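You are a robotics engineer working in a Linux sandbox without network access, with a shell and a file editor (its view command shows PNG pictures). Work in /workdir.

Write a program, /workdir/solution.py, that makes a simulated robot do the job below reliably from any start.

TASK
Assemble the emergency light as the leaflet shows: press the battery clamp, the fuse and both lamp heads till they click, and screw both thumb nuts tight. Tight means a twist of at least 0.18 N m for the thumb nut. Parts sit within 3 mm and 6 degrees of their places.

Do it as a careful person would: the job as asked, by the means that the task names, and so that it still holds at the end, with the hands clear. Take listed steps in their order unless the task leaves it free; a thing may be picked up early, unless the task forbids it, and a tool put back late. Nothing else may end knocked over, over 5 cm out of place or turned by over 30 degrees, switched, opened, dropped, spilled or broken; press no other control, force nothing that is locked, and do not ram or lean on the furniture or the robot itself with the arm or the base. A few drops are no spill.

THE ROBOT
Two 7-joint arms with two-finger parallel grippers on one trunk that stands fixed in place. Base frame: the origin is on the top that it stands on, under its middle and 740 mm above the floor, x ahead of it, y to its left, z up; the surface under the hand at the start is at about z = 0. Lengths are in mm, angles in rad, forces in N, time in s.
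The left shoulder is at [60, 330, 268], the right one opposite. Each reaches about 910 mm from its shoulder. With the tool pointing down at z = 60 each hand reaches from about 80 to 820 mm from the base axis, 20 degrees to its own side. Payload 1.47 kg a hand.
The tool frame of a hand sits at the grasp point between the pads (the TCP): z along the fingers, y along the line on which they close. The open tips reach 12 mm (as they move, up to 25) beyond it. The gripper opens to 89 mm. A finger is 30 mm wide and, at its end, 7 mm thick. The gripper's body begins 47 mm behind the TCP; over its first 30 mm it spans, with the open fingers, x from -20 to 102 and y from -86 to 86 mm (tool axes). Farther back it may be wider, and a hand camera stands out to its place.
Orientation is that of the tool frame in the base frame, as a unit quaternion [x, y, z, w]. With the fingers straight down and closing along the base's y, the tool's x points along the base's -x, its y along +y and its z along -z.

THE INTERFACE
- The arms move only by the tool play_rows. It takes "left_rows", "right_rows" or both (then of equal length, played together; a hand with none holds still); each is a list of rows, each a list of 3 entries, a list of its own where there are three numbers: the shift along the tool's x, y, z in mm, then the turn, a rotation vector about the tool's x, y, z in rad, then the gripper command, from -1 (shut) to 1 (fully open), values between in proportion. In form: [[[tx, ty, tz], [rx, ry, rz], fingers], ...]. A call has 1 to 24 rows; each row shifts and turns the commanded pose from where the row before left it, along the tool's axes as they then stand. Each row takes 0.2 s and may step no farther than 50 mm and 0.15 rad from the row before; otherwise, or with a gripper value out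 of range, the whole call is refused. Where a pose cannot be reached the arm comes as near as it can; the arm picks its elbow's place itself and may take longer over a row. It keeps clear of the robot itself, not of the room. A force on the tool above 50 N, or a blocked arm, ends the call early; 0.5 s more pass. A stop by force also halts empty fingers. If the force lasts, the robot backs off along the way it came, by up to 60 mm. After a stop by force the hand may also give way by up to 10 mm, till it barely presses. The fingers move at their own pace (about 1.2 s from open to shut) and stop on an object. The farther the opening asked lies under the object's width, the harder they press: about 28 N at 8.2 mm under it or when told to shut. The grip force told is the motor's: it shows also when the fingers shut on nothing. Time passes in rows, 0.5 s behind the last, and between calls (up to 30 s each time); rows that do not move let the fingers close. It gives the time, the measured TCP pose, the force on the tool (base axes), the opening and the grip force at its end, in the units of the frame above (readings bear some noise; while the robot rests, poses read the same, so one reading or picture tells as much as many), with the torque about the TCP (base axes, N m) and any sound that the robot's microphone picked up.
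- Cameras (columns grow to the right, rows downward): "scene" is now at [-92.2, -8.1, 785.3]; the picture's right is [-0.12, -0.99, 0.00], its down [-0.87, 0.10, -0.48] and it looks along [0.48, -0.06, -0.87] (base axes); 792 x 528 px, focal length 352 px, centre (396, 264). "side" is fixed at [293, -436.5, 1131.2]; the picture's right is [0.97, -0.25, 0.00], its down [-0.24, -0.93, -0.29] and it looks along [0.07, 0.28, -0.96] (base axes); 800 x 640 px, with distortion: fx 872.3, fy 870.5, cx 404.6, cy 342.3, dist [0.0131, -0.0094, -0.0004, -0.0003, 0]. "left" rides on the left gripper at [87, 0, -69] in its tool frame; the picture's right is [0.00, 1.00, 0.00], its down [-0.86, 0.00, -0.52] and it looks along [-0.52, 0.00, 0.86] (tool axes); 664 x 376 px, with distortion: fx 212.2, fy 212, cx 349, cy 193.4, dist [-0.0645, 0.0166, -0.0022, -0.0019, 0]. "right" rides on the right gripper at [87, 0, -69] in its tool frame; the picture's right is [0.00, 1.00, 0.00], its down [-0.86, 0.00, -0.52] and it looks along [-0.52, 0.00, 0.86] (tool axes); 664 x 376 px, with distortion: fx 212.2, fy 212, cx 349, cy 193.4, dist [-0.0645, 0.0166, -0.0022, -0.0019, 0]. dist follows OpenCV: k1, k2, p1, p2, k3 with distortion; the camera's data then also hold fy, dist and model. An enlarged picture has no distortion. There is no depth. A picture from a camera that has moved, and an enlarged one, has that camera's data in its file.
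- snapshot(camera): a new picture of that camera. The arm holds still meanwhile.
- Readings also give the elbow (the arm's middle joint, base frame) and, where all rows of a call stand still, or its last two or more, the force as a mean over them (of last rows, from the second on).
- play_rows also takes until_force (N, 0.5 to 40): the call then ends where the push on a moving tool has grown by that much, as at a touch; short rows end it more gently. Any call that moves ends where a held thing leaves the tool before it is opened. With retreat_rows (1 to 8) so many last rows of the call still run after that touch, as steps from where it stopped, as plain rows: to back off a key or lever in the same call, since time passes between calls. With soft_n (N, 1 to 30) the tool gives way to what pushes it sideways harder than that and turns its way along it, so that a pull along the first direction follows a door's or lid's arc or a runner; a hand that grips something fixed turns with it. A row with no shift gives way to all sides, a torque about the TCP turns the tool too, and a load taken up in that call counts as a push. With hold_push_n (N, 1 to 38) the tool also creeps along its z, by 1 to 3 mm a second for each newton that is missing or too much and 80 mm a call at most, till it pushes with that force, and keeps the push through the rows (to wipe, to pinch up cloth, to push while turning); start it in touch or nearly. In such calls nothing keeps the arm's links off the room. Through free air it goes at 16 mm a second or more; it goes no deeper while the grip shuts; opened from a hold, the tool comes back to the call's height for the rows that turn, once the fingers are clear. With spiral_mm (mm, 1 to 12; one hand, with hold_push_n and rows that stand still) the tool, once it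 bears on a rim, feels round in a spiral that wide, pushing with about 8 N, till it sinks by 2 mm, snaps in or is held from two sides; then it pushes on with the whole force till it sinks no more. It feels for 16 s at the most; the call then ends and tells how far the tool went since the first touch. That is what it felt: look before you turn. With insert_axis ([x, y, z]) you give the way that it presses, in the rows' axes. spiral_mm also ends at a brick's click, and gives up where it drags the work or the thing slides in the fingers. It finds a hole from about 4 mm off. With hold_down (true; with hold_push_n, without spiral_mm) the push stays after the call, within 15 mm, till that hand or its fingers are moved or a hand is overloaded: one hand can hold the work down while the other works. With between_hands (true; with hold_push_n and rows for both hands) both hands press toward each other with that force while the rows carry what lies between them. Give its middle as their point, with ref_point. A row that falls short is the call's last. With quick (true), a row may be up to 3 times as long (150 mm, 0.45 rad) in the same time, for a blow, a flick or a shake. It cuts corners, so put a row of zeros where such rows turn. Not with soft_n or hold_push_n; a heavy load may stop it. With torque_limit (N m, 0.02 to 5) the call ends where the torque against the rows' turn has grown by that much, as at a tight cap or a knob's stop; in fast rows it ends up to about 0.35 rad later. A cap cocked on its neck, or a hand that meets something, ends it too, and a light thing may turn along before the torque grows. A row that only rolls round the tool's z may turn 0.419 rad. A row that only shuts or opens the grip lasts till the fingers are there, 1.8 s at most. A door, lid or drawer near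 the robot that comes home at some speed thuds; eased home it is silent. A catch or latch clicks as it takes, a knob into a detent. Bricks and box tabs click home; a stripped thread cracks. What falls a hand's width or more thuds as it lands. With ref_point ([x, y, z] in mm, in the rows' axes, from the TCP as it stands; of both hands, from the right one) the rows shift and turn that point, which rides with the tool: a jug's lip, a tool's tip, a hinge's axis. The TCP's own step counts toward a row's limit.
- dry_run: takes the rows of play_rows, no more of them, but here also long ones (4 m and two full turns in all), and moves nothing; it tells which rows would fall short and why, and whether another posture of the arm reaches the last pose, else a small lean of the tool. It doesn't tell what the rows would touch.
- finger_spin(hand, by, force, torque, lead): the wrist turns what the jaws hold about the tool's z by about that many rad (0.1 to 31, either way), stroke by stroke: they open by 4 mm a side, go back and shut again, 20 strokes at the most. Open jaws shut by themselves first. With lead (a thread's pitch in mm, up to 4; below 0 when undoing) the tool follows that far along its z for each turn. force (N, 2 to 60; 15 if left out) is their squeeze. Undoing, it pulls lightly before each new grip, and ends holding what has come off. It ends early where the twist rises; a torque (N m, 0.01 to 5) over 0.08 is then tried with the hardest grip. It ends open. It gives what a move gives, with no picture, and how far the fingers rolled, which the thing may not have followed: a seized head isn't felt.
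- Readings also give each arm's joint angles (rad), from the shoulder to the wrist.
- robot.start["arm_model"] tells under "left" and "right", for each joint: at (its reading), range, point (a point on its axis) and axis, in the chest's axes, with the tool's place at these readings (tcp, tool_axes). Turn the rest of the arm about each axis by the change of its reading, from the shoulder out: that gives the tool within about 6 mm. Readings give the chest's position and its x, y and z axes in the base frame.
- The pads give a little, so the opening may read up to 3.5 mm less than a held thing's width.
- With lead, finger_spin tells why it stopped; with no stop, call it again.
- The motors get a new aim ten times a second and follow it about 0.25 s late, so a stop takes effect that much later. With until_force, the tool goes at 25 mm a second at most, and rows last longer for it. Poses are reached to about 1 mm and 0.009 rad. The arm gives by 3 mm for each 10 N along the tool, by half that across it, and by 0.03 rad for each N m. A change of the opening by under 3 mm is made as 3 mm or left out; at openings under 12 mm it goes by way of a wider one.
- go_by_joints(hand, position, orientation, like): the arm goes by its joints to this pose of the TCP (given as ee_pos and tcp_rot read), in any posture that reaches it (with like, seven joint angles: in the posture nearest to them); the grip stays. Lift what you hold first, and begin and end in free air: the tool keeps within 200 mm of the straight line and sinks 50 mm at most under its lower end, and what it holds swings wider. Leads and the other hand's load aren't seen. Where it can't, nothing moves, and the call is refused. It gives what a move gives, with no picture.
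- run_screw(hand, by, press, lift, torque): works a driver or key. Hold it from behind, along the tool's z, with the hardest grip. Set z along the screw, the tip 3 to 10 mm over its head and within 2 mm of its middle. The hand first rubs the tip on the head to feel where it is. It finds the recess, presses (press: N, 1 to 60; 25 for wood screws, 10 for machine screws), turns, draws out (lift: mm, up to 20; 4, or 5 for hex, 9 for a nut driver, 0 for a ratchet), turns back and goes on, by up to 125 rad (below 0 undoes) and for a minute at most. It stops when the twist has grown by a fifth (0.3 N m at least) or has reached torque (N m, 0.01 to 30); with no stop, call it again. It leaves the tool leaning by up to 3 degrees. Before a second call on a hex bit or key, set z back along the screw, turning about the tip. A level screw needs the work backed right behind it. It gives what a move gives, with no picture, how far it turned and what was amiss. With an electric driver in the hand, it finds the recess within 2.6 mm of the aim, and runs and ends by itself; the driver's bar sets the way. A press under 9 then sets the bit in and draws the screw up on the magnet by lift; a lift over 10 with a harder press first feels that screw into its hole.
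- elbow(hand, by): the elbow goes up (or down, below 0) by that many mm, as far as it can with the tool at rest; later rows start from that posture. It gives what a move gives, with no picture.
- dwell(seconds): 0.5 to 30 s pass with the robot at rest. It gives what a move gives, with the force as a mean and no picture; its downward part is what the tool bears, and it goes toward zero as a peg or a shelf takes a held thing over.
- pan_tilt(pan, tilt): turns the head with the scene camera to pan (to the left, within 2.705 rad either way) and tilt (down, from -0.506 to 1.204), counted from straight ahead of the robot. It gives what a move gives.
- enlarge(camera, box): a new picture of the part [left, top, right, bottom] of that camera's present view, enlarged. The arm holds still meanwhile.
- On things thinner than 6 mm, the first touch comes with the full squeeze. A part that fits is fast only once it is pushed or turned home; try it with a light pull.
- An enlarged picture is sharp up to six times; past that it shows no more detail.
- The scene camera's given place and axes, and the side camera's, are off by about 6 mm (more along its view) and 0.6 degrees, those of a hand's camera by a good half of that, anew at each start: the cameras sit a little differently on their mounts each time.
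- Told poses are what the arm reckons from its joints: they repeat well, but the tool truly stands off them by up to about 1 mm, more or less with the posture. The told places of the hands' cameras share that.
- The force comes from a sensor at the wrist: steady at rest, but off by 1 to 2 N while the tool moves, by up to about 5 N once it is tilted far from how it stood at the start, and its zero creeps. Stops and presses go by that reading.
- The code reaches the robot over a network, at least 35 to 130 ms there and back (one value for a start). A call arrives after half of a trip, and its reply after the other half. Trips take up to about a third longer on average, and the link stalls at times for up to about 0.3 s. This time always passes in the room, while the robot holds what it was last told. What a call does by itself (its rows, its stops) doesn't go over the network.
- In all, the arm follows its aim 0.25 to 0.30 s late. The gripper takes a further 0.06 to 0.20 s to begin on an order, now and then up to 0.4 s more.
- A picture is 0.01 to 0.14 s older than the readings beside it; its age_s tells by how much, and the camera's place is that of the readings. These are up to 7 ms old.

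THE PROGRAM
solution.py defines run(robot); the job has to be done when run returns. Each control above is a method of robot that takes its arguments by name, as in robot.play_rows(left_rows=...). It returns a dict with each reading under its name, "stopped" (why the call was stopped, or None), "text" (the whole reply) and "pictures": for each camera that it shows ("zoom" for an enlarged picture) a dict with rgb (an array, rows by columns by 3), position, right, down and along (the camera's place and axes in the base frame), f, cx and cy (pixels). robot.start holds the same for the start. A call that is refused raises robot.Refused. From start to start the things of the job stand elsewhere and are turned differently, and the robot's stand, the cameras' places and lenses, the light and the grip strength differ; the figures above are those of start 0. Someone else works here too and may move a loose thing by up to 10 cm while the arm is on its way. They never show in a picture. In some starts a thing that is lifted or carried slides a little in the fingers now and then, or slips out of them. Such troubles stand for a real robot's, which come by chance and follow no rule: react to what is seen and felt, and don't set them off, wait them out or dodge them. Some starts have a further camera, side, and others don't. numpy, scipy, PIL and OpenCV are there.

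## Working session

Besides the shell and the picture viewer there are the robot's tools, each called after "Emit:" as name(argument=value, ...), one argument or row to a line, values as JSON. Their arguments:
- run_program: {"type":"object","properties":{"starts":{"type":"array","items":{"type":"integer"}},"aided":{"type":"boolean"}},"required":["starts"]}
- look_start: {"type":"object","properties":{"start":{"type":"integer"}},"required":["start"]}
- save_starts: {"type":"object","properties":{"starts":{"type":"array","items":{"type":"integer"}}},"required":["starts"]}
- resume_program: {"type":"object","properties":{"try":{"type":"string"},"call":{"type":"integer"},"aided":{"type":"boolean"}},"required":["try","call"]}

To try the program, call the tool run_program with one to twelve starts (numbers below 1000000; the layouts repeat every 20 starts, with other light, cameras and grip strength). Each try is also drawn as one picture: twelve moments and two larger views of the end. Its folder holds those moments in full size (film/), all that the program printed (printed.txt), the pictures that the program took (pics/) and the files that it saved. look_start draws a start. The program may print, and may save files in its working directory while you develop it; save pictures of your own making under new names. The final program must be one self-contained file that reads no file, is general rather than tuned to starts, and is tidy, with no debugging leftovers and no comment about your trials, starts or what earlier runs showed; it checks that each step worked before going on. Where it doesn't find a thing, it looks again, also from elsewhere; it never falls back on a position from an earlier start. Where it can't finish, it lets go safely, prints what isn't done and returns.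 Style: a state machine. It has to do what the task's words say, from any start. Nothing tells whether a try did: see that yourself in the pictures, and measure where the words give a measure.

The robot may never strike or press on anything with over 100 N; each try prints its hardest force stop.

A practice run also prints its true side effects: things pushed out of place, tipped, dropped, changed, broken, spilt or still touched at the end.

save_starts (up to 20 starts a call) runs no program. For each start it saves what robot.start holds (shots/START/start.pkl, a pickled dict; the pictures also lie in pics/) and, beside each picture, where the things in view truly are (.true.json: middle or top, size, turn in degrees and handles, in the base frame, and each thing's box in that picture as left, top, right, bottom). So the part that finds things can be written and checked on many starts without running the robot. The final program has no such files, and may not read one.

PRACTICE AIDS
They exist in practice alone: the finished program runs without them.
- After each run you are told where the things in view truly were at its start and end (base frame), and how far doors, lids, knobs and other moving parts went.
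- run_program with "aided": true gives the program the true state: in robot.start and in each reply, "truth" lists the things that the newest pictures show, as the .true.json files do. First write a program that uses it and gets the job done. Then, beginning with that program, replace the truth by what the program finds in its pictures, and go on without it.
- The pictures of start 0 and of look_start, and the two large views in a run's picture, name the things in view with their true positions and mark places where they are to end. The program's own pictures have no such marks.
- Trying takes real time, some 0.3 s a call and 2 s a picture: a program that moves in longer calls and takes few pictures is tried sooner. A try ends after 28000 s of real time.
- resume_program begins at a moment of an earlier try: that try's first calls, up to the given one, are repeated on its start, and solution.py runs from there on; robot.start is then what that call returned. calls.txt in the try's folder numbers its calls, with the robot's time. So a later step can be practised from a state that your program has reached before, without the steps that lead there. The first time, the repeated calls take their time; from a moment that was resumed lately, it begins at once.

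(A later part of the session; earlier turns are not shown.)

```bash
cd /workdir && ls && cat build.sh && wc -l src/*.py dev/hooks.py && cat src/p00_head.py src/p10_geom.py src/p15_parts.py
```

```text
build.sh
dev
pics
runs
shots
solution.py
src
start0
tmp
#!/bin/bash
cd /workdir
if [ "$1" = final ]; then cat src/p*.py > solution.py; else cat src/p*.py dev/hooks.py "$@" > solution.py; fi
python3 -c "import ast;ast.parse(open('/workdir/solution.py').read())" && wc -l solution.py
   11 src/p00_head.py
  192 src/p10_geom.py
  165 src/p15_parts.py
  142 src/p20_view.py
  188 src/p25_fit.py
  204 src/p30_hand.py
  438 src/p40_job.py
   89 dev/hooks.py
 1429 total
import itertools
import math
import re
from types import SimpleNamespace

import cv2
import numpy as np
from scipy.optimize import least_squares
from scipy.spatial.transform import Rotation


# ---------------------------------------------------------------- geometry

def pose(p=(0, 0, 0), R=None):
    T = np.eye(4)
    T[:3, 3] = p
    if R is not None:
        T[:3, :3] = R
    return T


def rot(v):
    return cv2.Rodrigues(np.asarray(v, float))[0]


def rotvec(R):
    return Rotation.from_matrix(R[:3, :3]).as_rotvec()


def flat(x, y, z, yaw=0.0):
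    """Pose of something upright."""
    return pose((x, y, z), rot((0, 0, yaw)))


def twist(v):
    """Pose from a shift (first three numbers) and a rotation vector."""
    return pose(v[:3], rot(v[3:6]))


def inv(T):
    return pose(-T[:3, :3].T @ T[:3, 3], T[:3, :3].T)


def apply(T, P):
    return np.asarray(P, float) @ T[:3, :3].T + T[:3, 3]


def yaw_of(T):
    return math.atan2(T[1, 0], T[0, 0])


def tilt_of(T):
    return math.acos(min(1.0, max(-1.0, T[2, 2])))


def wrap(a, period=2 * math.pi):
    return (a + period / 2) % period - period / 2


def raised(T, height):
    return pose(T[:3, 3] + (0, 0, height), T[:3, :3])


def corners(T, sx, sy, z0, z1):
    return apply(T, list(itertools.product((-sx / 2, sx / 2), (-sy / 2, sy / 2), (z0, z1))))


def unit(v):
    return v / np.maximum(np.linalg.norm(v, axis=-1, keepdims=True), 1e-9)


class Shape:
    """Edge samples of a rigid thing, and the solids that can hide edges."""

    def __init__(self, spacing=2.0):
        self.spacing = spacing
        self.rows, self.boxes, self.drums = [], [], []
        self._table = None

    def _add(self, points, tangents, radius=0.0, side=0.0, n1=(0, 0, 0), n2=(0, 0, 0), weight=1.0):
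        row = np.zeros((len(points), 15))
        row[:, :3], row[:, 3:6] = points, tangents
        row[:, 6], row[:, 7], row[:, 8:11], row[:, 11:14], row[:, 14] = radius, side, n1, n2, weight
        self.rows.append(row)
        self._table = None

    def _steps(self, length, least=3):
        n = max(least, int(round(length / self.spacing)))
        return (np.arange(n) + 0.5) / n

    def line(self, a, b, **kw):
        a, b = np.array(a, float), np.array(b, float)
        t = self._steps(np.linalg.norm(b - a))[:, None]
        self._add(a + (b - a) * t, unit(b - a), **kw)

    def rect(self, x, y, z, sx, sy, **kw):
        c = [(x - sx / 2, y - sy / 2, z), (x + sx / 2, y - sy / 2, z),
             (x + sx / 2, y + sy / 2, z), (x - sx / 2, y + sy / 2, z)]
        for i in range(4):
            self.line(c[i], c[(i + 1) % 4], **kw)

    def ring(self, x, y, z, r, **kw):
        a = 2 * math.pi * self._steps(2 * math.pi * r, 12)
        zero = np.zeros_like(a)
        self._add(np.stack([x + r * np.cos(a), y + r * np.sin(a), z + zero], 1),
                  np.stack([-np.sin(a), np.cos(a), zero], 1), **kw)

    def solid(self, x, y, z0, z1, sx, sy):
        self.boxes.append(((x - sx / 2, y - sy / 2, z0), (x + sx / 2, y + sy / 2, z1)))

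    def box(self, x, y, z0, z1, sx, sy, fillet=0.0, foot=True, weight=1.0):
        self.solid(x, y, z0, z1, sx, sy)
        middle = np.array([x, y, (z0 + z1) / 2])
        half = np.array([sx, sy, z1 - z0]) / 2 - fillet
        axes = np.eye(3)
        for k in range(3):
            i, j = (k + 1) % 3, (k + 2) % 3
            for si, sj in itertools.product((-1, 1), repeat=2):
                n1, n2 = si * axes[i], sj * axes[j]
                if foot or n1[2] + n2[2] >= 0:
                    c = middle + n1 * half[i] + n2 * half[j]
                    self.line(c - axes[k] * half[k], c + axes[k] * half[k],
                              radius=fillet, n1=n1, n2=n2, weight=weight)

    def drum(self, x, y, z0, z1, r0, r1=None, outline=True, weight=1.0):
        """A cylinder or cone along z, with its two outline edges."""
        r1 = r0 if r1 is None else r1
        self.drums.append((x, y, z0, z1, min(r0, r1)))
        if outline:
            t = self._steps(z1 - z0)
            centres = np.stack([x + 0 * t, y + 0 * t, z0 + (z1 - z0) * t], 1)
            for side in (-1, 1):
                self._add(centres, (0, 0, 1), radius=r0 + (r1 - r0) * t, side=side,
                          n1=((r1 - r0) / (z1 - z0), 0, 0), weight=weight)

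    def include(self, other, shift=(0, 0, 0), weight=1.0):
        """Take in another shape, shifted."""
        for row in other.rows:
            row = row.copy()
            row[:, :3] += shift
            row[:, 14] *= weight
            self.rows.append(row)
        self.boxes += [(np.add(lo, shift), np.add(hi, shift)) for lo, hi in other.boxes]
        self.drums += [(x + shift[0], y + shift[1], z0 + shift[2], z1 + shift[2], r)
                       for x, y, z0, z1, r in other.drums]
        self._table = None
        return self

    def edges(self, eye):
        """Points, tangents and weights of the edges as seen from eye (in the thing's frame)."""
        if self._table is None:
            self._table = np.concatenate(self.rows)
        e = self._table
        P, T, r, side, weight = e[:, :3].copy(), e[:, 3:6].copy(), e[:, 6], e[:, 7], e[:, 14].copy()
        to_eye = eye - P
        along = np.sum(to_eye * T, 1)
        across = to_eye - along[:, None] * T
        dist = np.maximum(np.linalg.norm(across, axis=1), 1e-6)
        toward = across / dist[:, None]
        sideways = np.cross(T, toward)
        k = np.flatnonzero(side != 0)
        if len(k):
            slope = e[k, 8]
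            c = (r[k] + slope * along[k]) / dist[k]
            weight[k[np.abs(c) > 0.95]] = 0
            c = np.clip(c, -0.95, 0.95)
            m = toward[k] * c[:, None] + sideways[k] * (side[k] * np.sqrt(1 - c * c))[:, None]
            P[k] += m * r[k, None]
            T[k] = unit(T[k] + m * slope[:, None])
        k = np.flatnonzero((side == 0) & np.any(e[:, 11:14] != 0, axis=1))
        if len(k):
            n1, n2 = e[k, 8:11], e[k, 11:14]
            f1, f2 = np.sum(n1 * toward[k], 1), np.sum(n2 * toward[k], 1)
            out = unit(n1 + n2)
            m = sideways[k] * np.sign(np.sum(sideways[k] * out, 1))[:, None]
            crease = (f1 > 0) & (f2 > 0)
            m[crease] = out[crease]
            P[k] += m * r[k, None]
            weight[k[crease]] *= np.where(np.minimum(f1, f2)[crease] > 0.15, 0.4, 0.0)
            weight[k[(f1 <= 0) & (f2 <= 0)]] = 0
        return P, T, weight

    def hides(self, P, eye, grow):
        """Which points lie behind a solid, the solids being grown by so many mm."""
        d = eye - P
        d = np.where(np.abs(d) < 1e-9, 1e-9, d)
        hidden = np.zeros(len(P), bool)
        for lo, hi in self.boxes:
            a, b = (np.array(lo) - grow - P) / d, (np.array(hi) + grow - P) / d
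            enter, leave = np.minimum(a, b).max(1), np.maximum(a, b).min(1)
            hidden |= np.maximum(enter, 0) < np.minimum(leave, 1)
        for x, y, z0, z1, r in self.drums:
            o = P[:, :2] - (x, y)
            A, B = np.sum(d[:, :2] ** 2, 1), np.sum(o * d[:, :2], 1)
            disc = B * B - A * (np.sum(o * o, 1) - (r + grow) ** 2)
            root = np.sqrt(np.maximum(disc, 0))
            a, b = (z0 - grow - P[:, 2]) / d[:, 2], (z1 + grow - P[:, 2]) / d[:, 2]
            enter = np.maximum((-B - root) / A, np.minimum(a, b))
            leave = np.minimum((-B + root) / A, np.maximum(a, b))
            hidden |= (disc > 0) & (np.maximum(enter, 0) < np.minimum(leave, 1))
        return hidden


# ---------------------------------------------------------------- the kit
# Each thing's frame has its origin in the middle of its foot, x along the housing, z up.

WALL_TOP, STUD_X, STUD_TOP, SOCKET_X, SOCKET_TOP = 30.0, 82.0, 74.0, 128.0, 40.0
TRAY_FLOOR = 4.0


def housing_shape():
    s = Shape(3.0)
    s.rect(0, 0, WALL_TOP, 310, 90.15)
    s.rect(0, 0, WALL_TOP, 304, 84.2)
    s.solid(0, 0, 0, 5, 310, 90)
    for k in (-1, 1):
        s.solid(0, k * 43.5, 0, WALL_TOP, 310, 3)
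        s.solid(k * 153.5, 0, 0, WALL_TOP, 3, 90)
        s.drum(k * SOCKET_X, 0, 6, SOCKET_TOP - 1, 9.85)
        s.ring(k * SOCKET_X, 0, 6, 9.85, weight=0.5)
        s.ring(k * SOCKET_X, 0, SOCKET_TOP, 7.35, weight=0.5)
        s.drum(k * STUD_X, 0, 6, 60, 2.9, outline=False)
        s.drum(k * STUD_X, 0, 60, STUD_TOP - 1, 2.9, weight=0.5)
        s.ring(k * STUD_X, 0, STUD_TOP, 2.0, weight=0.5)
        s.solid(-40, k * 15.4, 0, 22, 65.8, 3)
        s.solid(-40 + k * 31.4, 0, 0, 22, 3, 33.8)
        s.ring(41 + k * 21, -19, 12, 4.8)
    s.rect(-40, 0, 22, 65.8, 33.8)
    s.rect(-40, 0, 22, 60.1, 28.1)
    s.rect(-40, 0, 6.1, 65.8, 33.8, weight=0.5)
    s.drum(0, 0, 6, 30, 7.93)
    s.ring(0, 0, 30, 7.93)
    s.ring(0, 0, 30, 5.5)
    s.rect(41, 19, 11.9, 47.8, 6)
    return s


def battery_shape():
    s = Shape(1.5)
    s.box(0, 0, 0, 43.8, 55.75, 23.65, 0.9, weight=0.7)
    for k in (-1, 1):
        s.rect(k * 20, 0, 44.7, 8.2, 6.2, weight=2.5)
    return s


def clamp_shape():
    s = Shape(1.5)
    s.box(0, 0, 28.4, 31.4, 16, 33, 0.6, foot=False)
    for k in (-1, 1):
        s.box(0, k * 14.55, 0, 28.4, 16, 3.9, 0.6)
    return s


def board_shape():
    s = Shape(1.5)
    s.box(0, 0, 0, 2, 55.9, 49.85, foot=False)
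    s.box(0, 12, 2, 27.9, 25.8, 17.9, 0.5, foot=False)
    s.box(0, 12, 6.7, 23.2, 13.4, 21, 1.0, weight=0.3)
    s.box(0, -16, 2, 12.1, 22.6, 10)
    s.rect(0, -16, 12.1, 18.6, 6.1)
    for k in (-1, 1):
        s.ring(k * 21, -19, 2, 2.5)
    return s


def fuse_shape(whole):
    s = Shape(0.6)
    s.box(0, 0, 7, 20.5, 18.9, 5.1, 0.35)
    if whole:
        for k in (-1, 1):
            s.box(k * 4.6, 0, 0, 7, 4.8, 0.8, weight=0.5)
    return s


def plunger_shape(whole):
    s = Shape(1.0)
    s.drum(0, 0, 14, 45, 5.95)
    s.drum(0, 0, 45, 48, 5.95, 4.2)
    s.ring(0, 0, 48, 4.2, weight=0.6)
    if whole:
        s.drum(0, 0, 1, 14, 4.0)
        s.drum(0, 0, 0, 1, 3.2, outline=False)
        s.ring(0, 0, 0, 3.2)
    return s


def cover_shape():
    s = Shape(3.0)
    s.box(0, 0, 0, 9, 317.2, 97.3, foot=False)
    s.box(0, 0, 9, 35, 190, 55.9)
    s.ring(0, 0, 35, 7.05)
    for k in (-1, 1):
        s.ring(k * STUD_X, 0, 35, 3.5)
        s.ring(k * SOCKET_X, 0, 9, 11.05)
    return s


def nut_shape():
    s = Shape(1.0)
    s.ring(0, 0, 14.1, 3.15)
    s.ring(0, 0, 14.1, 11.75, weight=0.5)
    s.drum(0, 0, 4, 13, 12.6, weight=0.5)
    s.ring(0, 0, 4, 12.5, weight=0.4)
    return s


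def lamp_shape(whole):
    s = Shape(1.5)
    s.ring(0, 0, 56.1, 26.05)
    s.ring(0, 0, 57.05, 22.45)
    s.ring(0, 0, 58.3, 6.77)
    s.drum(0, 0, 43, 56.1, 26.05)
    s.drum(0, 0, 33, 43, 21, 26, outline=False)
    s.drum(0, 0, 15, 33, 10, outline=False)
    if whole:
        s.drum(0, 0, 1, 15, 5.8)
        s.drum(0, 0, 0, 1, 5.0, outline=False)
        s.ring(0, 0, 0, 5.0, weight=2.0)
    return s


def tip_reach(gap):
    """How far the finger tips stand beyond the TCP at an opening (they swing on 55 mm links)."""
    return math.sqrt(55.0 ** 2 - (gap / 2 - 9.0) ** 2) - 30.0


def gripper_shape(gap):
    s, tip = Shape(), tip_reach(gap)
    for k in (-1, 1):
        s.solid(0, k * (gap / 2 + 4.6), tip - 16, tip, 24, 7)
        s.solid(0, k * (gap / 2 + 7.1), tip - 45, tip - 12, 31, 12)
        s.solid(0, k * (gap / 2 + 31), -70, tip - 36, 40, 60)
    s.solid(0, 0, -120, -47, 80, 150)
    return s


def patch_of(z, xs, ys):
    return [(x, y, z) for x in xs for y in ys]


def kind(name, shape, box, turns, colour, patch, grip=None, whole=None, floor=TRAY_FLOOR):
    """A kind of thing. box: its size; turns: how often it looks alike in a full turn (0: round);
    patch: points that have its colour; grip: width, depth below its top and y of the grip;
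    whole: its shape with the end that a holder hides; floor: the height at which it is laid out."""
    width, depth, grip_y = grip or (0, 0, 0)
    return SimpleNamespace(name=name, shape=shape, whole=whole or shape, box=box, size=max(box[:2]), top=box[2],
                           turns=turns, colour=colour, patch=patch, width=width, depth=depth, grip_y=grip_y,
                           floor=floor)


HOUSING = kind("housing", housing_shape(), (310, 90, WALL_TOP), 1, "grey",
               patch_of(6, (-105, -50, 40, 100), (-8, 8)), floor=0.0)
BATTERY = kind("battery", battery_shape(), (56, 24, 44), 2, "black",
               patch_of(44, (-10, 0, 10), (-7, 0, 7)), (24, 22, 0))
CLAMP = kind("battery clamp", clamp_shape(), (16, 33, 31.4), 2, "orange",
             patch_of(31, (-4, 4), (-11, 0, 11)), (33, 19, 0))
BOARD = kind("charger board", board_shape(), (56, 50, 28), 1, "green",
             patch_of(2, (-25, -16, 16, 25), (-10, -5)), (20, 14, 12))
FUSE = kind("fuse", fuse_shape(False), (19, 5, 20.5), 2, "blue",
            patch_of(20.5, (-6, -2, 2, 6), (0,)), (5, 10.5, 0), fuse_shape(True))
PLUNGER = kind("test plunger", plunger_shape(False), (12, 12, 48), 0, "red",
               patch_of(47, (-2, 2), (-2, 2)), (12, 15, 0), plunger_shape(True), TRAY_FLOOR + 1)
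COVER = kind("cover", cover_shape(), (317, 97, 35), 2, "white",
             patch_of(35, (-60, -30, 30, 60), (-8, 8)), (56, 20, 0), floor=0.0)
NUT = kind("thumb nut", nut_shape(), (26, 26, 14), 0, "black",
           patch_of(14, (-6, 6), (-6, 6)), (25, 10, 0))
LAMP = kind("lamp head", lamp_shape(False), (52, 52, 57), 0, "yellow",
            patch_of(58, (-3, 3), (-3, 3)), (52, 17, 0), lamp_shape(True))
```

```bash
cd /workdir && cat src/p20_view.py src/p25_fit.py
```

```text
# ---------------------------------------------------------------- pictures

def camera_axes(picture):
    return Rotation.from_matrix(np.array([picture["right"], picture["down"], picture["along"]], float).T).as_matrix()


class View:
    """One picture, the pose of its camera and the things known to stand in the way."""

    def __init__(self, picture, correction=None, blockers=()):
        self.rgb = np.asarray(picture["rgb"])
        self.h, self.w = self.rgb.shape[:2]
        self.told = pose(picture["position"], camera_axes(picture))
        self.T = self.told if correction is None else self.told @ correction
        self.f = np.array([picture["f"], picture.get("fy", picture["f"])], float)
        self.c = np.array([picture["cx"], picture["cy"]], float) - 0.5
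        self.dist = picture.get("dist")
        self.blockers = list(blockers)
        self._smooth, self._fields = {}, {}

    @property
    def eye(self):
        return self.T[:3, 3]

    def pixels(self, Q):
        """Pixels of points given in the camera's frame."""
        z = np.maximum(Q[..., 2], 1.0)
        x, y = Q[..., 0] / z, Q[..., 1] / z
        if self.dist is not None:
            k1, k2, p1, p2, k3 = self.dist
            r2 = np.minimum(x * x + y * y, 5.0)
            s = 1 + r2 * (k1 + r2 * (k2 + r2 * k3))
            x, y = (x * s + 2 * p1 * x * y + p2 * (r2 + 2 * x * x),
                    y * s + p1 * (r2 + 2 * y * y) + 2 * p2 * x * y)
        return np.stack([x, y], -1) * self.f + self.c

    def project(self, P):
        return self.pixels(apply(inv(self.T), P))

    def inside(self, uv, margin=2):
        return ((uv[..., 0] > margin) & (uv[..., 0] < self.w - 1 - margin)
                & (uv[..., 1] > margin) & (uv[..., 1] < self.h - 1 - margin))

    def scale(self, P):
        """Pixels per mm at a point."""
        return self.f[0] / max(20.0, float((np.asarray(P) - self.eye) @ self.T[:3, 2]))

    def smooth(self, sigma):
        if sigma not in self._smooth:
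            self._smooth[sigma] = cv2.GaussianBlur(self.rgb.astype(np.float32), (0, 0), sigma)
        return self._smooth[sigma]

    def field(self, sigma):
        if sigma not in self._fields:
            self._fields[sigma] = edge_field(self.smooth(sigma), sigma)
        return self._fields[sigma]

    def blocked(self, P, grow=1.0):
        hidden = np.zeros(len(P), bool)
        for shape, T in self.blockers:
            back = inv(T)
            hidden |= shape.hides(apply(back, P), apply(back, self.eye), grow)
        return hidden

    def edges(self, shape, T):
        """The edges of a shape at pose T that show: points (its frame), pixels, normals, weights."""
        eye = apply(inv(T), self.eye)
        P, tangent, weight = shape.edges(eye)
        world = apply(T, P)
        uv = self.project(world)
        step = self.project(apply(T, P + 0.2 * tangent)) - uv
        normal = unit(step)[:, ::-1] * (1, -1)
        keep = (weight > 0) & self.inside(uv, 4) & ((world - self.eye) @ self.T[:3, 2] > 15)
        keep &= np.linalg.norm(step, axis=1) > 0.05 * self.scale(T[:3, 3])
        k = np.flatnonzero(keep)
        k = k[~shape.hides(P[k], eye, -0.35)]
        k = k[~self.blocked(world[k])]
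        return SimpleNamespace(index=k, P=P[k], uv=uv[k], normal=normal[k], weight=weight[k])

    def find_edges(self, uv, normal, reach):
        """Offset along each normal to the likeliest edge within reach pixels, and its strength."""
        if len(uv) == 0:
            return np.zeros(0), np.zeros(0)
        step = max(0.5, reach / 12)
        n = int(math.ceil(reach / step)) + 2
        s = np.arange(-n, n + 1) * step
        image = self.smooth(1.0 if reach < 10 else 1.5)
        tangent = normal[:, ::-1] * (1, -1)
        profile = 0
        for t in (-3.0, -1.5, 0.0, 1.5, 3.0):
            at = ((uv + t * tangent)[:, None] + s[None, :, None] * normal[:, None]).astype(np.float32)
            profile = profile + cv2.remap(image, at[..., 0], at[..., 1], cv2.INTER_LINEAR,
                                          borderMode=cv2.BORDER_REPLICATE) / 5
        level = 40 + (profile[:, 2:] + profile[:, :-2]).mean(2) / 2
        g = np.linalg.norm(profile[:, 2:] - profile[:, :-2], axis=2) / (2 * step) * np.sqrt(120 / level)
        left, middle, right, s = g[:, :-2], g[:, 1:-1], g[:, 2:], s[2:-2]
        merit = np.where((middle >= left) & (middle > right), np.sqrt(middle), 0) * np.exp(-(s / reach) ** 2)
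        best, rows = merit.argmax(1), np.arange(len(uv))
        a, b, c = left[rows, best], middle[rows, best], right[rows, best]
        shift = np.clip((c - a) / np.maximum(2 * (2 * b - a - c), 1e-6), -0.5, 0.5)
        return s[best] + shift * step, np.where(merit[rows, best] > 0, b, 0.0)


def edge_field(image, sigma):
    """Direction of the colour edge at each pixel, as a doubled angle; length 1 at a clear edge."""
    gx = cv2.Sobel(image, cv2.CV_32F, 1, 0, scale=1 / 8)
    gy = cv2.Sobel(image, cv2.CV_32F, 0, 1, scale=1 / 8)
    xx, xy, yy = (gx * gx).sum(2), (gx * gy).sum(2), (gy * gy).sum(2)
    floor = ((5 + 0.06 * image.mean(2)) / (sigma + 0.7)) ** 2
    return np.dstack([xx - yy, 2 * xy]) / (xx + yy + floor)[..., None]


def doubled(normal):
    return np.stack([normal[..., 0] ** 2 - normal[..., 1] ** 2, 2 * normal[..., 0] * normal[..., 1]], -1)


def agreement(view, shape, T, moves, sigma, most=260):
    """How well the picture's edges agree with the shape at each pose T @ move (1 at best)."""
    e = view.edges(shape, T)
    if len(e.P) < 8:
        return np.zeros(len(moves))
    k = np.unique(np.linspace(0, len(e.P) - 1, most).astype(int))
    P, want, weight = e.P[k], doubled(e.normal[k]), e.weight[k]
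    field, scores = view.field(sigma), []
    for part in np.array_split(inv(view.T) @ T @ moves, 1 + len(moves) // 1500):
        Q = np.einsum("mij,nj->mni", part[:, :3, :3], P) + part[:, None, :3, 3]
        uv = view.pixels(Q).astype(np.float32)
        got = cv2.remap(field, uv[..., 0], uv[..., 1], cv2.INTER_LINEAR)
        scores.append(np.sum(got * want, -1) @ weight / weight.sum())
    return np.concatenate(scores)


def grid(spans, steps):
    """All small moves (shift, rotation vector) on a grid of the given half widths."""
    axes = [np.linspace(-s, s, 2 * int(math.ceil(s / d)) + 1) if s > 0 else np.zeros(1)
            for s, d in zip(spans, steps)]
    v = np.stack(np.meshgrid(*axes, indexing="ij"), -1).reshape(-1, 6)
    moves = np.tile(np.eye(4), (len(v), 1, 1))
    moves[:, :3, 3], moves[:, :3, :3] = v[:, :3], Rotation.from_rotvec(v[:, 3:]).as_matrix()
    return moves


def colour_match(rgb, colour):
    """Likeness (0 to 1) of pixels to a named colour, lenient to brightness and colour cast."""
    hsv = cv2.cvtColor(np.asarray(rgb, np.float32) / 255, cv2.COLOR_RGB2HSV)
    hue, sat, val = hsv[..., 0], hsv[..., 1], hsv[..., 2]

    def ramp(x, zero, one):
        return np.clip((x - zero) / (one - zero), 0, 1)

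    if colour == "black":
        return ramp(sat, 0.5, 0.3) * ramp(val, 0.65, 0.45)
    if colour == "grey":
        return ramp(sat, 0.4, 0.25)
    if colour == "white":
        return ramp(sat, 0.4, 0.25) * ramp(val, 0.25, 0.45)
    middle, spread, pale = {"orange": (22, 14, 0.5), "red": (358, 16, 0.4), "yellow": (52, 18, 0.3),
                            "green": (135, 45, 0.22), "blue": (222, 20, 0.55)}[colour]
    return ramp(np.abs(wrap(hue - middle, 360)), 1.6 * spread, 0.8 * spread) * ramp(sat, pale - 0.18, pale)


def colour_at(view, thing, T):
    """How well the thing's telltale patch has its colour at pose T (1 where none of it shows)."""
    P = apply(T, thing.patch)
    uv = view.project(P)
    k = view.inside(uv) & ~view.blocked(P) & ~thing.shape.hides(
        np.array(thing.patch, float) + (0, 0, 1), apply(inv(T), view.eye), 0.0)
    if not k.any():
        return 1.0
    u, v = np.round(uv[k]).astype(int).T
    return float(colour_match(view.smooth(1.5)[v, u][None], thing.colour).mean())


def spot(view, thing, rest, region, count=3):
    """Best guesses (score, pose) for a thing lying at pose `rest` up to a level shift and turn."""
    cell = 2.0 if thing.size > 100 else 1.0
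    pad = int(thing.size * 0.75 / cell) + 12
    x0, x1, y0, y1 = region
    nx, ny = int((x1 - x0) / cell), int((y1 - y0) / cell)
    X, Y = np.meshgrid(x0 + cell * np.arange(-pad, nx + pad), y0 + cell * np.arange(-pad, ny + pad))
    eye = apply(inv(rest), (0, 0, 5000))
    P, tangent, weight = thing.shape.edges(eye)
    k = (weight > 0) & ~thing.shape.hides(P, eye, -0.35)
    P, tangent, weight = apply(rest, P[k]), tangent[k] @ rest[:3, :3].T, weight[k]
    k = np.flatnonzero(np.abs(tangent[:, 2]) < 0.6)
    k = k[np.unique(np.linspace(0, len(k) - 1, 90).astype(int))]
    P, normal, weight = P[k], unit(tangent[k, :2])[:, ::-1] * (1, -1), weight[k] / weight[k].sum()
    patch = apply(rest, thing.patch)

    def plan(z):
        uv = view.project(np.dstack([X, Y, np.full_like(X, z)])).astype(np.float32)
        return cv2.remap(view.smooth(0.6), uv[..., 0], uv[..., 1], cv2.INTER_LINEAR), view.inside(uv)

    fields, levels = {}, np.round(P[:, 2] / 3) * 3
    for z in np.unique(levels):
        image, seen = plan(P[levels == z, 2].mean())
        seen = cv2.erode(seen.astype(np.uint8), np.ones((7, 7), np.uint8))
        field = edge_field(cv2.GaussianBlur(image, (0, 0), 0.9), 0.9) * seen[..., None]
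        fields[z] = [cv2.GaussianBlur(np.ascontiguousarray(field[..., i]), (0, 0), 0.7) for i in (0, 1)]
    colours = colour_match(plan(patch[:, 2].mean())[0], thing.colour)

    def window(image, p):
        i, j = pad + int(round(p[1] / cell)), pad + int(round(p[0] / cell))
        return image[i:i + ny, j:j + nx]

    upright = tilt_of(rest) < 0.1
    period = 2 * math.pi / thing.turns if upright and thing.turns else 0.0 if upright else 2 * math.pi
    step = min(0.2, 4 * cell / thing.size)
    best, best_yaw = np.full((ny, nx), -1, np.float32), np.zeros((ny, nx), np.float32)
    for yaw in np.arange(0, period, step) if period else (0.0,):
        R = rot((0, 0, yaw))
        edge = np.zeros((ny, nx), np.float32)
        for p, d, w, z in zip(P @ R.T, doubled(normal @ R[:2, :2].T), weight, levels):
            for i in (0, 1):
                edge = cv2.scaleAdd(window(fields[z][i], p), float(w * d[i]), edge)
        score = edge * (0.25 + 0.75 * sum(window(colours, p) for p in patch @ R.T) / len(patch))
        best_yaw[score > best] = yaw
        best = np.maximum(best, score)
    guesses = []
    for _ in range(count):
        i, j = np.unravel_index(best.argmax(), best.shape)
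        guesses.append((float(best[i, j]), flat(x0 + cell * j, y0 + cell * i, 0, best_yaw[i, j]) @ rest))
        cv2.circle(best, (int(j), int(i)), int(min(30, max(10, thing.size / 3)) / cell), -1, -1)
    return guesses


def fit(views, shape, T, frame, loose, start=None, reaches=(6, 4, 3)):
    """Fit a pose to the edges. It may differ from T by about `loose` (shift, turn) along and about
    the axes of `frame`. Gives the pose and the share of the shape's edges that were found,
    counting the poorer of the picture's two directions."""
    loose, local = np.maximum(np.array(loose, float), 1e-6), inv(frame) @ T
    x = np.zeros(6)
    if start is not None:
        D = inv(frame) @ start @ inv(local)
        x = np.r_[D[:3, 3], rotvec(D)]

    def at(x):
        return frame @ twist(x) @ local

    for reach in reaches:
        seen = []
        for view in views:
            e = view.edges(shape, at(x))
            offset, strength = view.find_edges(e.uv, e.normal, reach)
            k = strength > 1.8
            seen.append((view, e.P[k], e.uv[k] + offset[k, None] * e.normal[k], e.normal[k],
                         e.weight[k] * np.minimum(1, strength[k] / 6)))

        def misses(x):
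            return np.concatenate([np.sum((v.project(apply(at(x), P)) - uv) * n, 1) for v, P, uv, n, _ in seen])

        weight = np.concatenate([s[4] for s in seen])
        r = misses(x)
        J = np.stack([(misses(x + d * np.eye(6)[i]) - r) / d for i, d in enumerate([0.01] * 3 + [1e-4] * 3)], 1)
        step = np.zeros(6)
        for width in (reach / 2, reach / 3, 1.0, 1.0, 1.0):
            w = weight / (1 + ((r + J @ step) / width) ** 2) ** 2 / 8
            step = -np.linalg.solve(J.T @ (J * w[:, None]) + np.diag(loose ** -2), J.T @ (w * r) + x / loose ** 2)
        x = x + step
    found, total, count = np.zeros(2), np.zeros(2), 0
    for view in views:
        e = view.edges(shape, at(x))
        slack = 0.8 + 0.25 * view.scale(frame[:3, 3])
        offset, strength = view.find_edges(e.uv, e.normal, max(4.0, 1.6 * slack))
        near = np.clip(1.6 - np.abs(offset) / slack, 0, 1)
        weight = e.weight[:, None] * e.normal ** 2
        found += (near * np.clip((strength - 1.5) / 2, 0, 1)) @ weight
        total, count = total + weight.sum(0), count + len(offset)
    overall = found.sum() / max(total.sum(), 1e-9)
    return SimpleNamespace(T=at(x), share=float(np.min((found + 2 * overall) / (total + 2))), count=count)


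def search(view, shape, T, frame, spans, size, keep=3):
    """Poses near T (within `spans` along and about the axes of `frame`) that suit the picture best."""
    local, scale = inv(frame) @ T, view.scale(frame[:3, 3])
    lever = np.array([1, 1, 1] + [size / 2] * 3)
    spans = np.array(spans, float) * lever
    step = 2.0 / scale
    while np.prod(2 * np.ceil(spans / step) + 1) > 9000:
        step *= 1.15
    poses = [frame]
    while True:
        sigma = min((1.5, 2.5, 4.0, 6.0, 9.0, 14.0), key=lambda s: abs(s - 0.55 * step * scale))
        moves, scored = grid(spans / lever, step / lever), []
        for F in poses:
            scores = agreement(view, shape, F @ local, inv(local) @ moves @ local, sigma)
            scored += [(scores[i], F @ moves[i]) for i in np.argsort(-scores)[:40]]
        poses = []
        for _, F in sorted(scored, key=lambda s: -s[0]):
            apart = (np.abs(np.r_[D[:3, 3], rotvec(D)] * lever).max() for D in (inv(G) @ F for G in poses))
            if len(poses) < keep and all(a > 1.5 * step for a in apart):
                poses.append(F)
        if step * scale < 3.0:
            return [F @ local for F in poses]
        spans, step = np.where(spans > 0, step, 0), step / 2


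def locate(view, shape, T, frame, spans, loose, size):
    """Search around T, then fit; gives the best result."""
    return max((fit([view], shape, T, frame, loose, start) for start in search(view, shape, T, frame, spans, size)),
               key=lambda f: f.share)


def calibrate(views, poses):
    """Where a hand's camera truly sits, from views of the housing (seen at `poses`) from all round.
    Gives the correction to the camera's told pose, the housing's pose and the share of edges that fit."""
    loose = np.array([6, 6, 6, 0.02, 0.02, 0.02, 10, 10, 0.5, 0.002, 0.002, 0.05])
    T0, x = flat(*poses[0][:2, 3], 0, yaw_of(poses[0])), np.zeros(12)
    for reach in (3, 5, 3):
        seen = []
        for view, T in zip(views, poses):
            e = view.edges(HOUSING.shape, T)
            offset, strength = view.find_edges(e.uv, e.normal, reach)
            k = strength > 2.5
            seen.append((view, e.P[k], e.uv[k] + offset[k, None] * e.normal[k], e.normal[k], np.sqrt(e.weight[k])))

        def misses(x):
            return np.concatenate([
                w * np.sum((v.pixels(apply(inv(v.told @ twist(x[:6])) @ T0 @ twist(x[6:]), P)) - uv) * n, 1)
                for v, P, uv, n, w in seen])

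        for width in (10.0, 1.0):
            x = least_squares(lambda x: np.r_[misses(x) / 4, x / loose], x, x_scale=loose,
                              loss="soft_l1", f_scale=width / 4).x
        poses = [T0 @ twist(x[6:])] * len(views)
        for view in views:
            view.T = view.told @ twist(x[:6])
    return twist(x[:6]), poses[0], float(np.mean(np.abs(misses(x)) < 1.5))
```

```bash
cd /workdir && cat src/p30_hand.py
```

```text
# ---------------------------------------------------------------- arms

OPEN_GAP = 88.9
DOWN = np.diag([-1.0, 1.0, -1.0])
STIFFNESS = 3.3     # N per mm along the tool
SIDE_GIVE = 0.15    # mm per N across it
LIGHT_PUSH = 9.0
DRIFT = 0.6         # mm that the tool moves outward for each mm that the arm gives upward


class Trouble(Exception):
    """A step did not go as it should."""


def pointing_down(x, y, z, yaw, lean=0.0):
    """Tool pose with the fingers down. At yaw 0 the camera is on the robot's side; a lean lifts the camera."""
    return pose((x, y, z), rot((0, 0, yaw)) @ rot((0, lean, 0)) @ DOWN)


def heading(T):
    """The yaw of a tool pose."""
    return math.atan2(-T[0, 1], T[1, 1])


class Kinematics:
    """Arm model, to choose postures that keep the elbow up and away from the walls beside the table."""

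    def __init__(self, start, side):
        model = start["arm_model"][side]
        chest = np.array(start["chest position"], float)
        self.zero, self.range = np.array(model["at"]), np.array(model["range"])
        self.points, self.axes = np.array(model["point"]) + chest, unit(np.array(model["axis"]))
        self.tool = pose(np.array(model["tcp"]) + chest, np.array(model["tool_axes"]).T)
        self.shoulder = self.points[0, :2]
        self.sense = float(np.sign(self.axes[0, 2]))

    def forward(self, q):
        T = np.eye(4)
        for point, axis, angle in zip(self.points, self.axes, q - self.zero):
            R = rot(axis * angle)
            T = T @ pose(point - R @ point, R)
        return T @ self.tool

    def reach(self, T):
        return float(np.linalg.norm(T[:2, 3] - self.shoulder))

    def solve(self, T, spare=0.0):
        """Joint angles for a pose with the arm in an upright plane, or None if it is out of reach.
        With spare=1 the joints keep some room for corrections."""
        margin = 0.02 + spare * np.array([0.1, 0.1, 0.1, 0.07, 0.1, 0.1, 0.2])
        low, high = self.range[:, 0] + margin, self.range[:, 1] - margin
        low[2], high[2], low[3] = -0.1, 0.1, 0.58 + 0.2 * spare
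        offset = T[:2, 3] - self.shoulder
        bearing = self.sense * math.atan2(offset[1], offset[0])

        def miss(q):
            got = self.forward(q)
            return np.r_[(got[:3, 3] - T[:3, 3]) / 100, rotvec(got[:3, :3] @ T[:3, :3].T), 0.01 * q[2]]

        guess = [bearing, -0.1, 0, 2.2, 0, 0.9, wrap(bearing - self.sense * (heading(T) + math.pi))]
        q = least_squares(miss, np.clip(guess, low, high), bounds=(low, high), max_nfev=60).x
        return q if np.abs(miss(q)[:6]).max() < 0.005 else None


class Hand:
    """One arm with its gripper and camera. It keeps track of the commanded pose."""

    def __init__(self, robot, side, latest):
        self.robot, self.side, self.latest = robot, side, latest
        self.arm = Kinematics(robot.start, side)
        self.lens = View(robot.start["pictures"][side])
        self.mount = inv(self.pose) @ self.lens.told
        self.correction = None
        self.aim, self.fingers = self.pose, 1.0
        self.tare, self.clicks = np.zeros(3), 0

    def reading(self, name):
        return self.latest[self.side + "_" + name]

    @property
    def pose(self):
        return pose(self.reading("ee_pos"), Rotation.from_quat(self.reading("tcp_rot")).as_matrix())

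    @property
    def gap(self):
        return float(self.reading("finger_gap"))

    @property
    def load(self):
        return np.array(self.reading("wrist_force"), float) - self.tare

    def call(self, control, **arguments):
        """Use a control of the robot and take in its reply. Gives the reason if it stopped early."""
        reply = getattr(self.robot, control)(**arguments)
        self.latest.update(reply)
        self.clicks += bool(re.search(r"heard:.*(snap|click)", reply["text"]))
        return reply["stopped"]

    def play(self, poses, **options):
        """Go through poses, one a row. Gives the reason if the robot stopped early."""
        for first in range(0, len(poses), 24):
            rows, way = [], [self.aim] + poses[first:first + 24]
            for before, after in zip(way, way[1:]):
                step = inv(before) @ after
                rows.append([step[:3, 3].tolist(), rotvec(step).tolist(), self.fingers])
            stopped = self.call("play_rows", **{self.side + "_rows": rows}, **options)
            self.aim = way[-1]
            if stopped:
                self.aim = self.pose
                if "row's line" in stopped:
                    along = unit(way[-1][:3, 3] - way[0][:3, 3])
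                    gone = (self.aim[:3, 3] - way[0][:3, 3]) @ along
                    nearest = min(way, key=lambda T: np.linalg.norm(T[:3, 3] - self.aim[:3, 3]))
                    self.aim = pose(way[0][:3, 3] + gone * along, nearest[:3, :3])
                return stopped
        return None

    def line(self, T, pace, ease=True):
        """Poses along a straight way to T, at most `pace` mm apart, slow at both ends."""
        shift, turn = T[:3, 3] - self.aim[:3, 3], rotvec(T[:3, :3] @ self.aim[:3, :3].T)
        rows = max(np.linalg.norm(shift) / pace, np.linalg.norm(turn) / 0.13, 1e-3)
        steps = np.ones(int(math.ceil(rows)))
        if ease:
            steps = np.r_[0.4, steps[1:], 0.5, 0.2, 0.05] if rows > 1 else np.array([0.6, 0.3, 0.1])
        return [pose(self.aim[:3, 3] + s * shift, rot(s * turn) @ self.aim[:3, :3])
                for s in np.cumsum(steps) / steps.sum()]

    def move(self, T, pace=30.0, **options):
        stopped = self.play(self.line(T, pace), **options)
        if stopped:
            raise Trouble(stopped)

    def creep(self, T):
        """A slow move near things, which must not touch anything."""
        self.move(T, 5.0, until_force=5)

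    def rise(self, height):
        """Go straight up to that height, slowly at first."""
        gain = height - self.aim[2, 3]
        if gain > 0.5:
            self.move(raised(self.aim, min(gain, 24)), 6.0)
        if gain > 24:
            self.move(raised(self.aim, gain - 24))

    def travel(self, T):
        """A long move through free air that ends in a tidy posture."""
        q = self.arm.solve(T)
        if q is None:
            raise Trouble("the %s hand cannot reach %s" % (self.side, T[:3, 3].round()))
        stopped = self.call("go_by_joints", hand=self.side, position=T[:3, 3].tolist(), like=q.tolist(),
                            orientation=Rotation.from_matrix(T[:3, :3]).as_quat().tolist())
        self.aim = self.pose if stopped else T
        if stopped:
            raise Trouble(stopped)
        self.play([T])

    def set_gap(self, gap):
        self.fingers = float(np.clip(2 * gap / OPEN_GAP - 1, -1, 1))
        self.play([self.aim])

    def press(self, home, depth, force, near):
        """Go down in small steps toward the pose `home`, and up to `depth` mm past it, till the tool pushes
        with `force` or a click is heard. More than `near` mm above home it pushes only lightly. The arm's
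        bending is made up for and the tool yields to side forces, so that a part follows its lead-in.
        Ends without load and gives the height above home that it reached."""
        self.tare, clicks = self.tare + self.load, self.clicks
        outward = unit(home[:2, 3] - self.arm.shoulder)
        wanted, trim, z = home[:2, 3], self.aim[:2, 3] - home[:2, 3], self.aim[2, 3]
        for _ in range(70):
            at, load = self.pose[:3, 3], self.load
            height = at[2] - home[2, 3]
            most = force if height < near else min(force, LIGHT_PUSH)
            if height < -depth or load[2] > most - 1 or self.clicks > clicks:
                break
            side = SIDE_GIVE * load[:2] * (np.linalg.norm(load[:2]) > 1.0)
            trim = np.clip(trim + 0.5 * (wanted - at[:2] + side), -5, 5)
            wanted = wanted + 0.5 * side
            z -= np.clip((most - load[2]) / STIFFNESS, 0.8, 2.0 if load[2] > 5 else 1.5)
            bend = max(0.0, at[2] - z) if load[2] > 2.0 else 0.0
            if self.play([pose(np.r_[home[:2, 3] + trim - DRIFT * bend * outward, z], home[:3, :3])]):
                break
        reached = self.pose[:3, 3]
        self.play(self.line(pose(reached, home[:3, :3]), 5.0, ease=False))
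        return reached[2] - home[2, 3]

    def look(self, points, margin=0.0):
        """An enlarged picture that takes in these points and a margin (mm) around them."""
        self.lens.T = self.pose @ self.mount @ (np.eye(4) if self.correction is None else self.correction)
        points = np.atleast_2d(points)
        uv = self.lens.project(points)
        size = np.array([self.lens.w, self.lens.h], float)
        pad = margin * max(self.lens.scale(p) for p in points)
        low, high = np.clip(uv.min(0) - pad, 0, size), np.clip(uv.max(0) + pad, 0, size)
        half = size / 2 * np.clip(((high - low) / size).max(), 1 / 6, 0.999)
        middle = np.clip((low + high) / 2, half, size - half)
        self.call("enlarge", camera=self.side, box=np.r_[middle - half, middle + half].tolist())
        picture = self.latest["pictures"]["zoom"]
        tool = pose(self.pose[:3, 3], camera_axes(picture) @ self.mount[:3, :3].T)
        view = View(dict(picture, position=apply(tool, self.mount[:3, 3])), self.correction)
        view.tool = tool
        view.blockers.append((gripper_shape(self.gap), view.tool))
        return view
```

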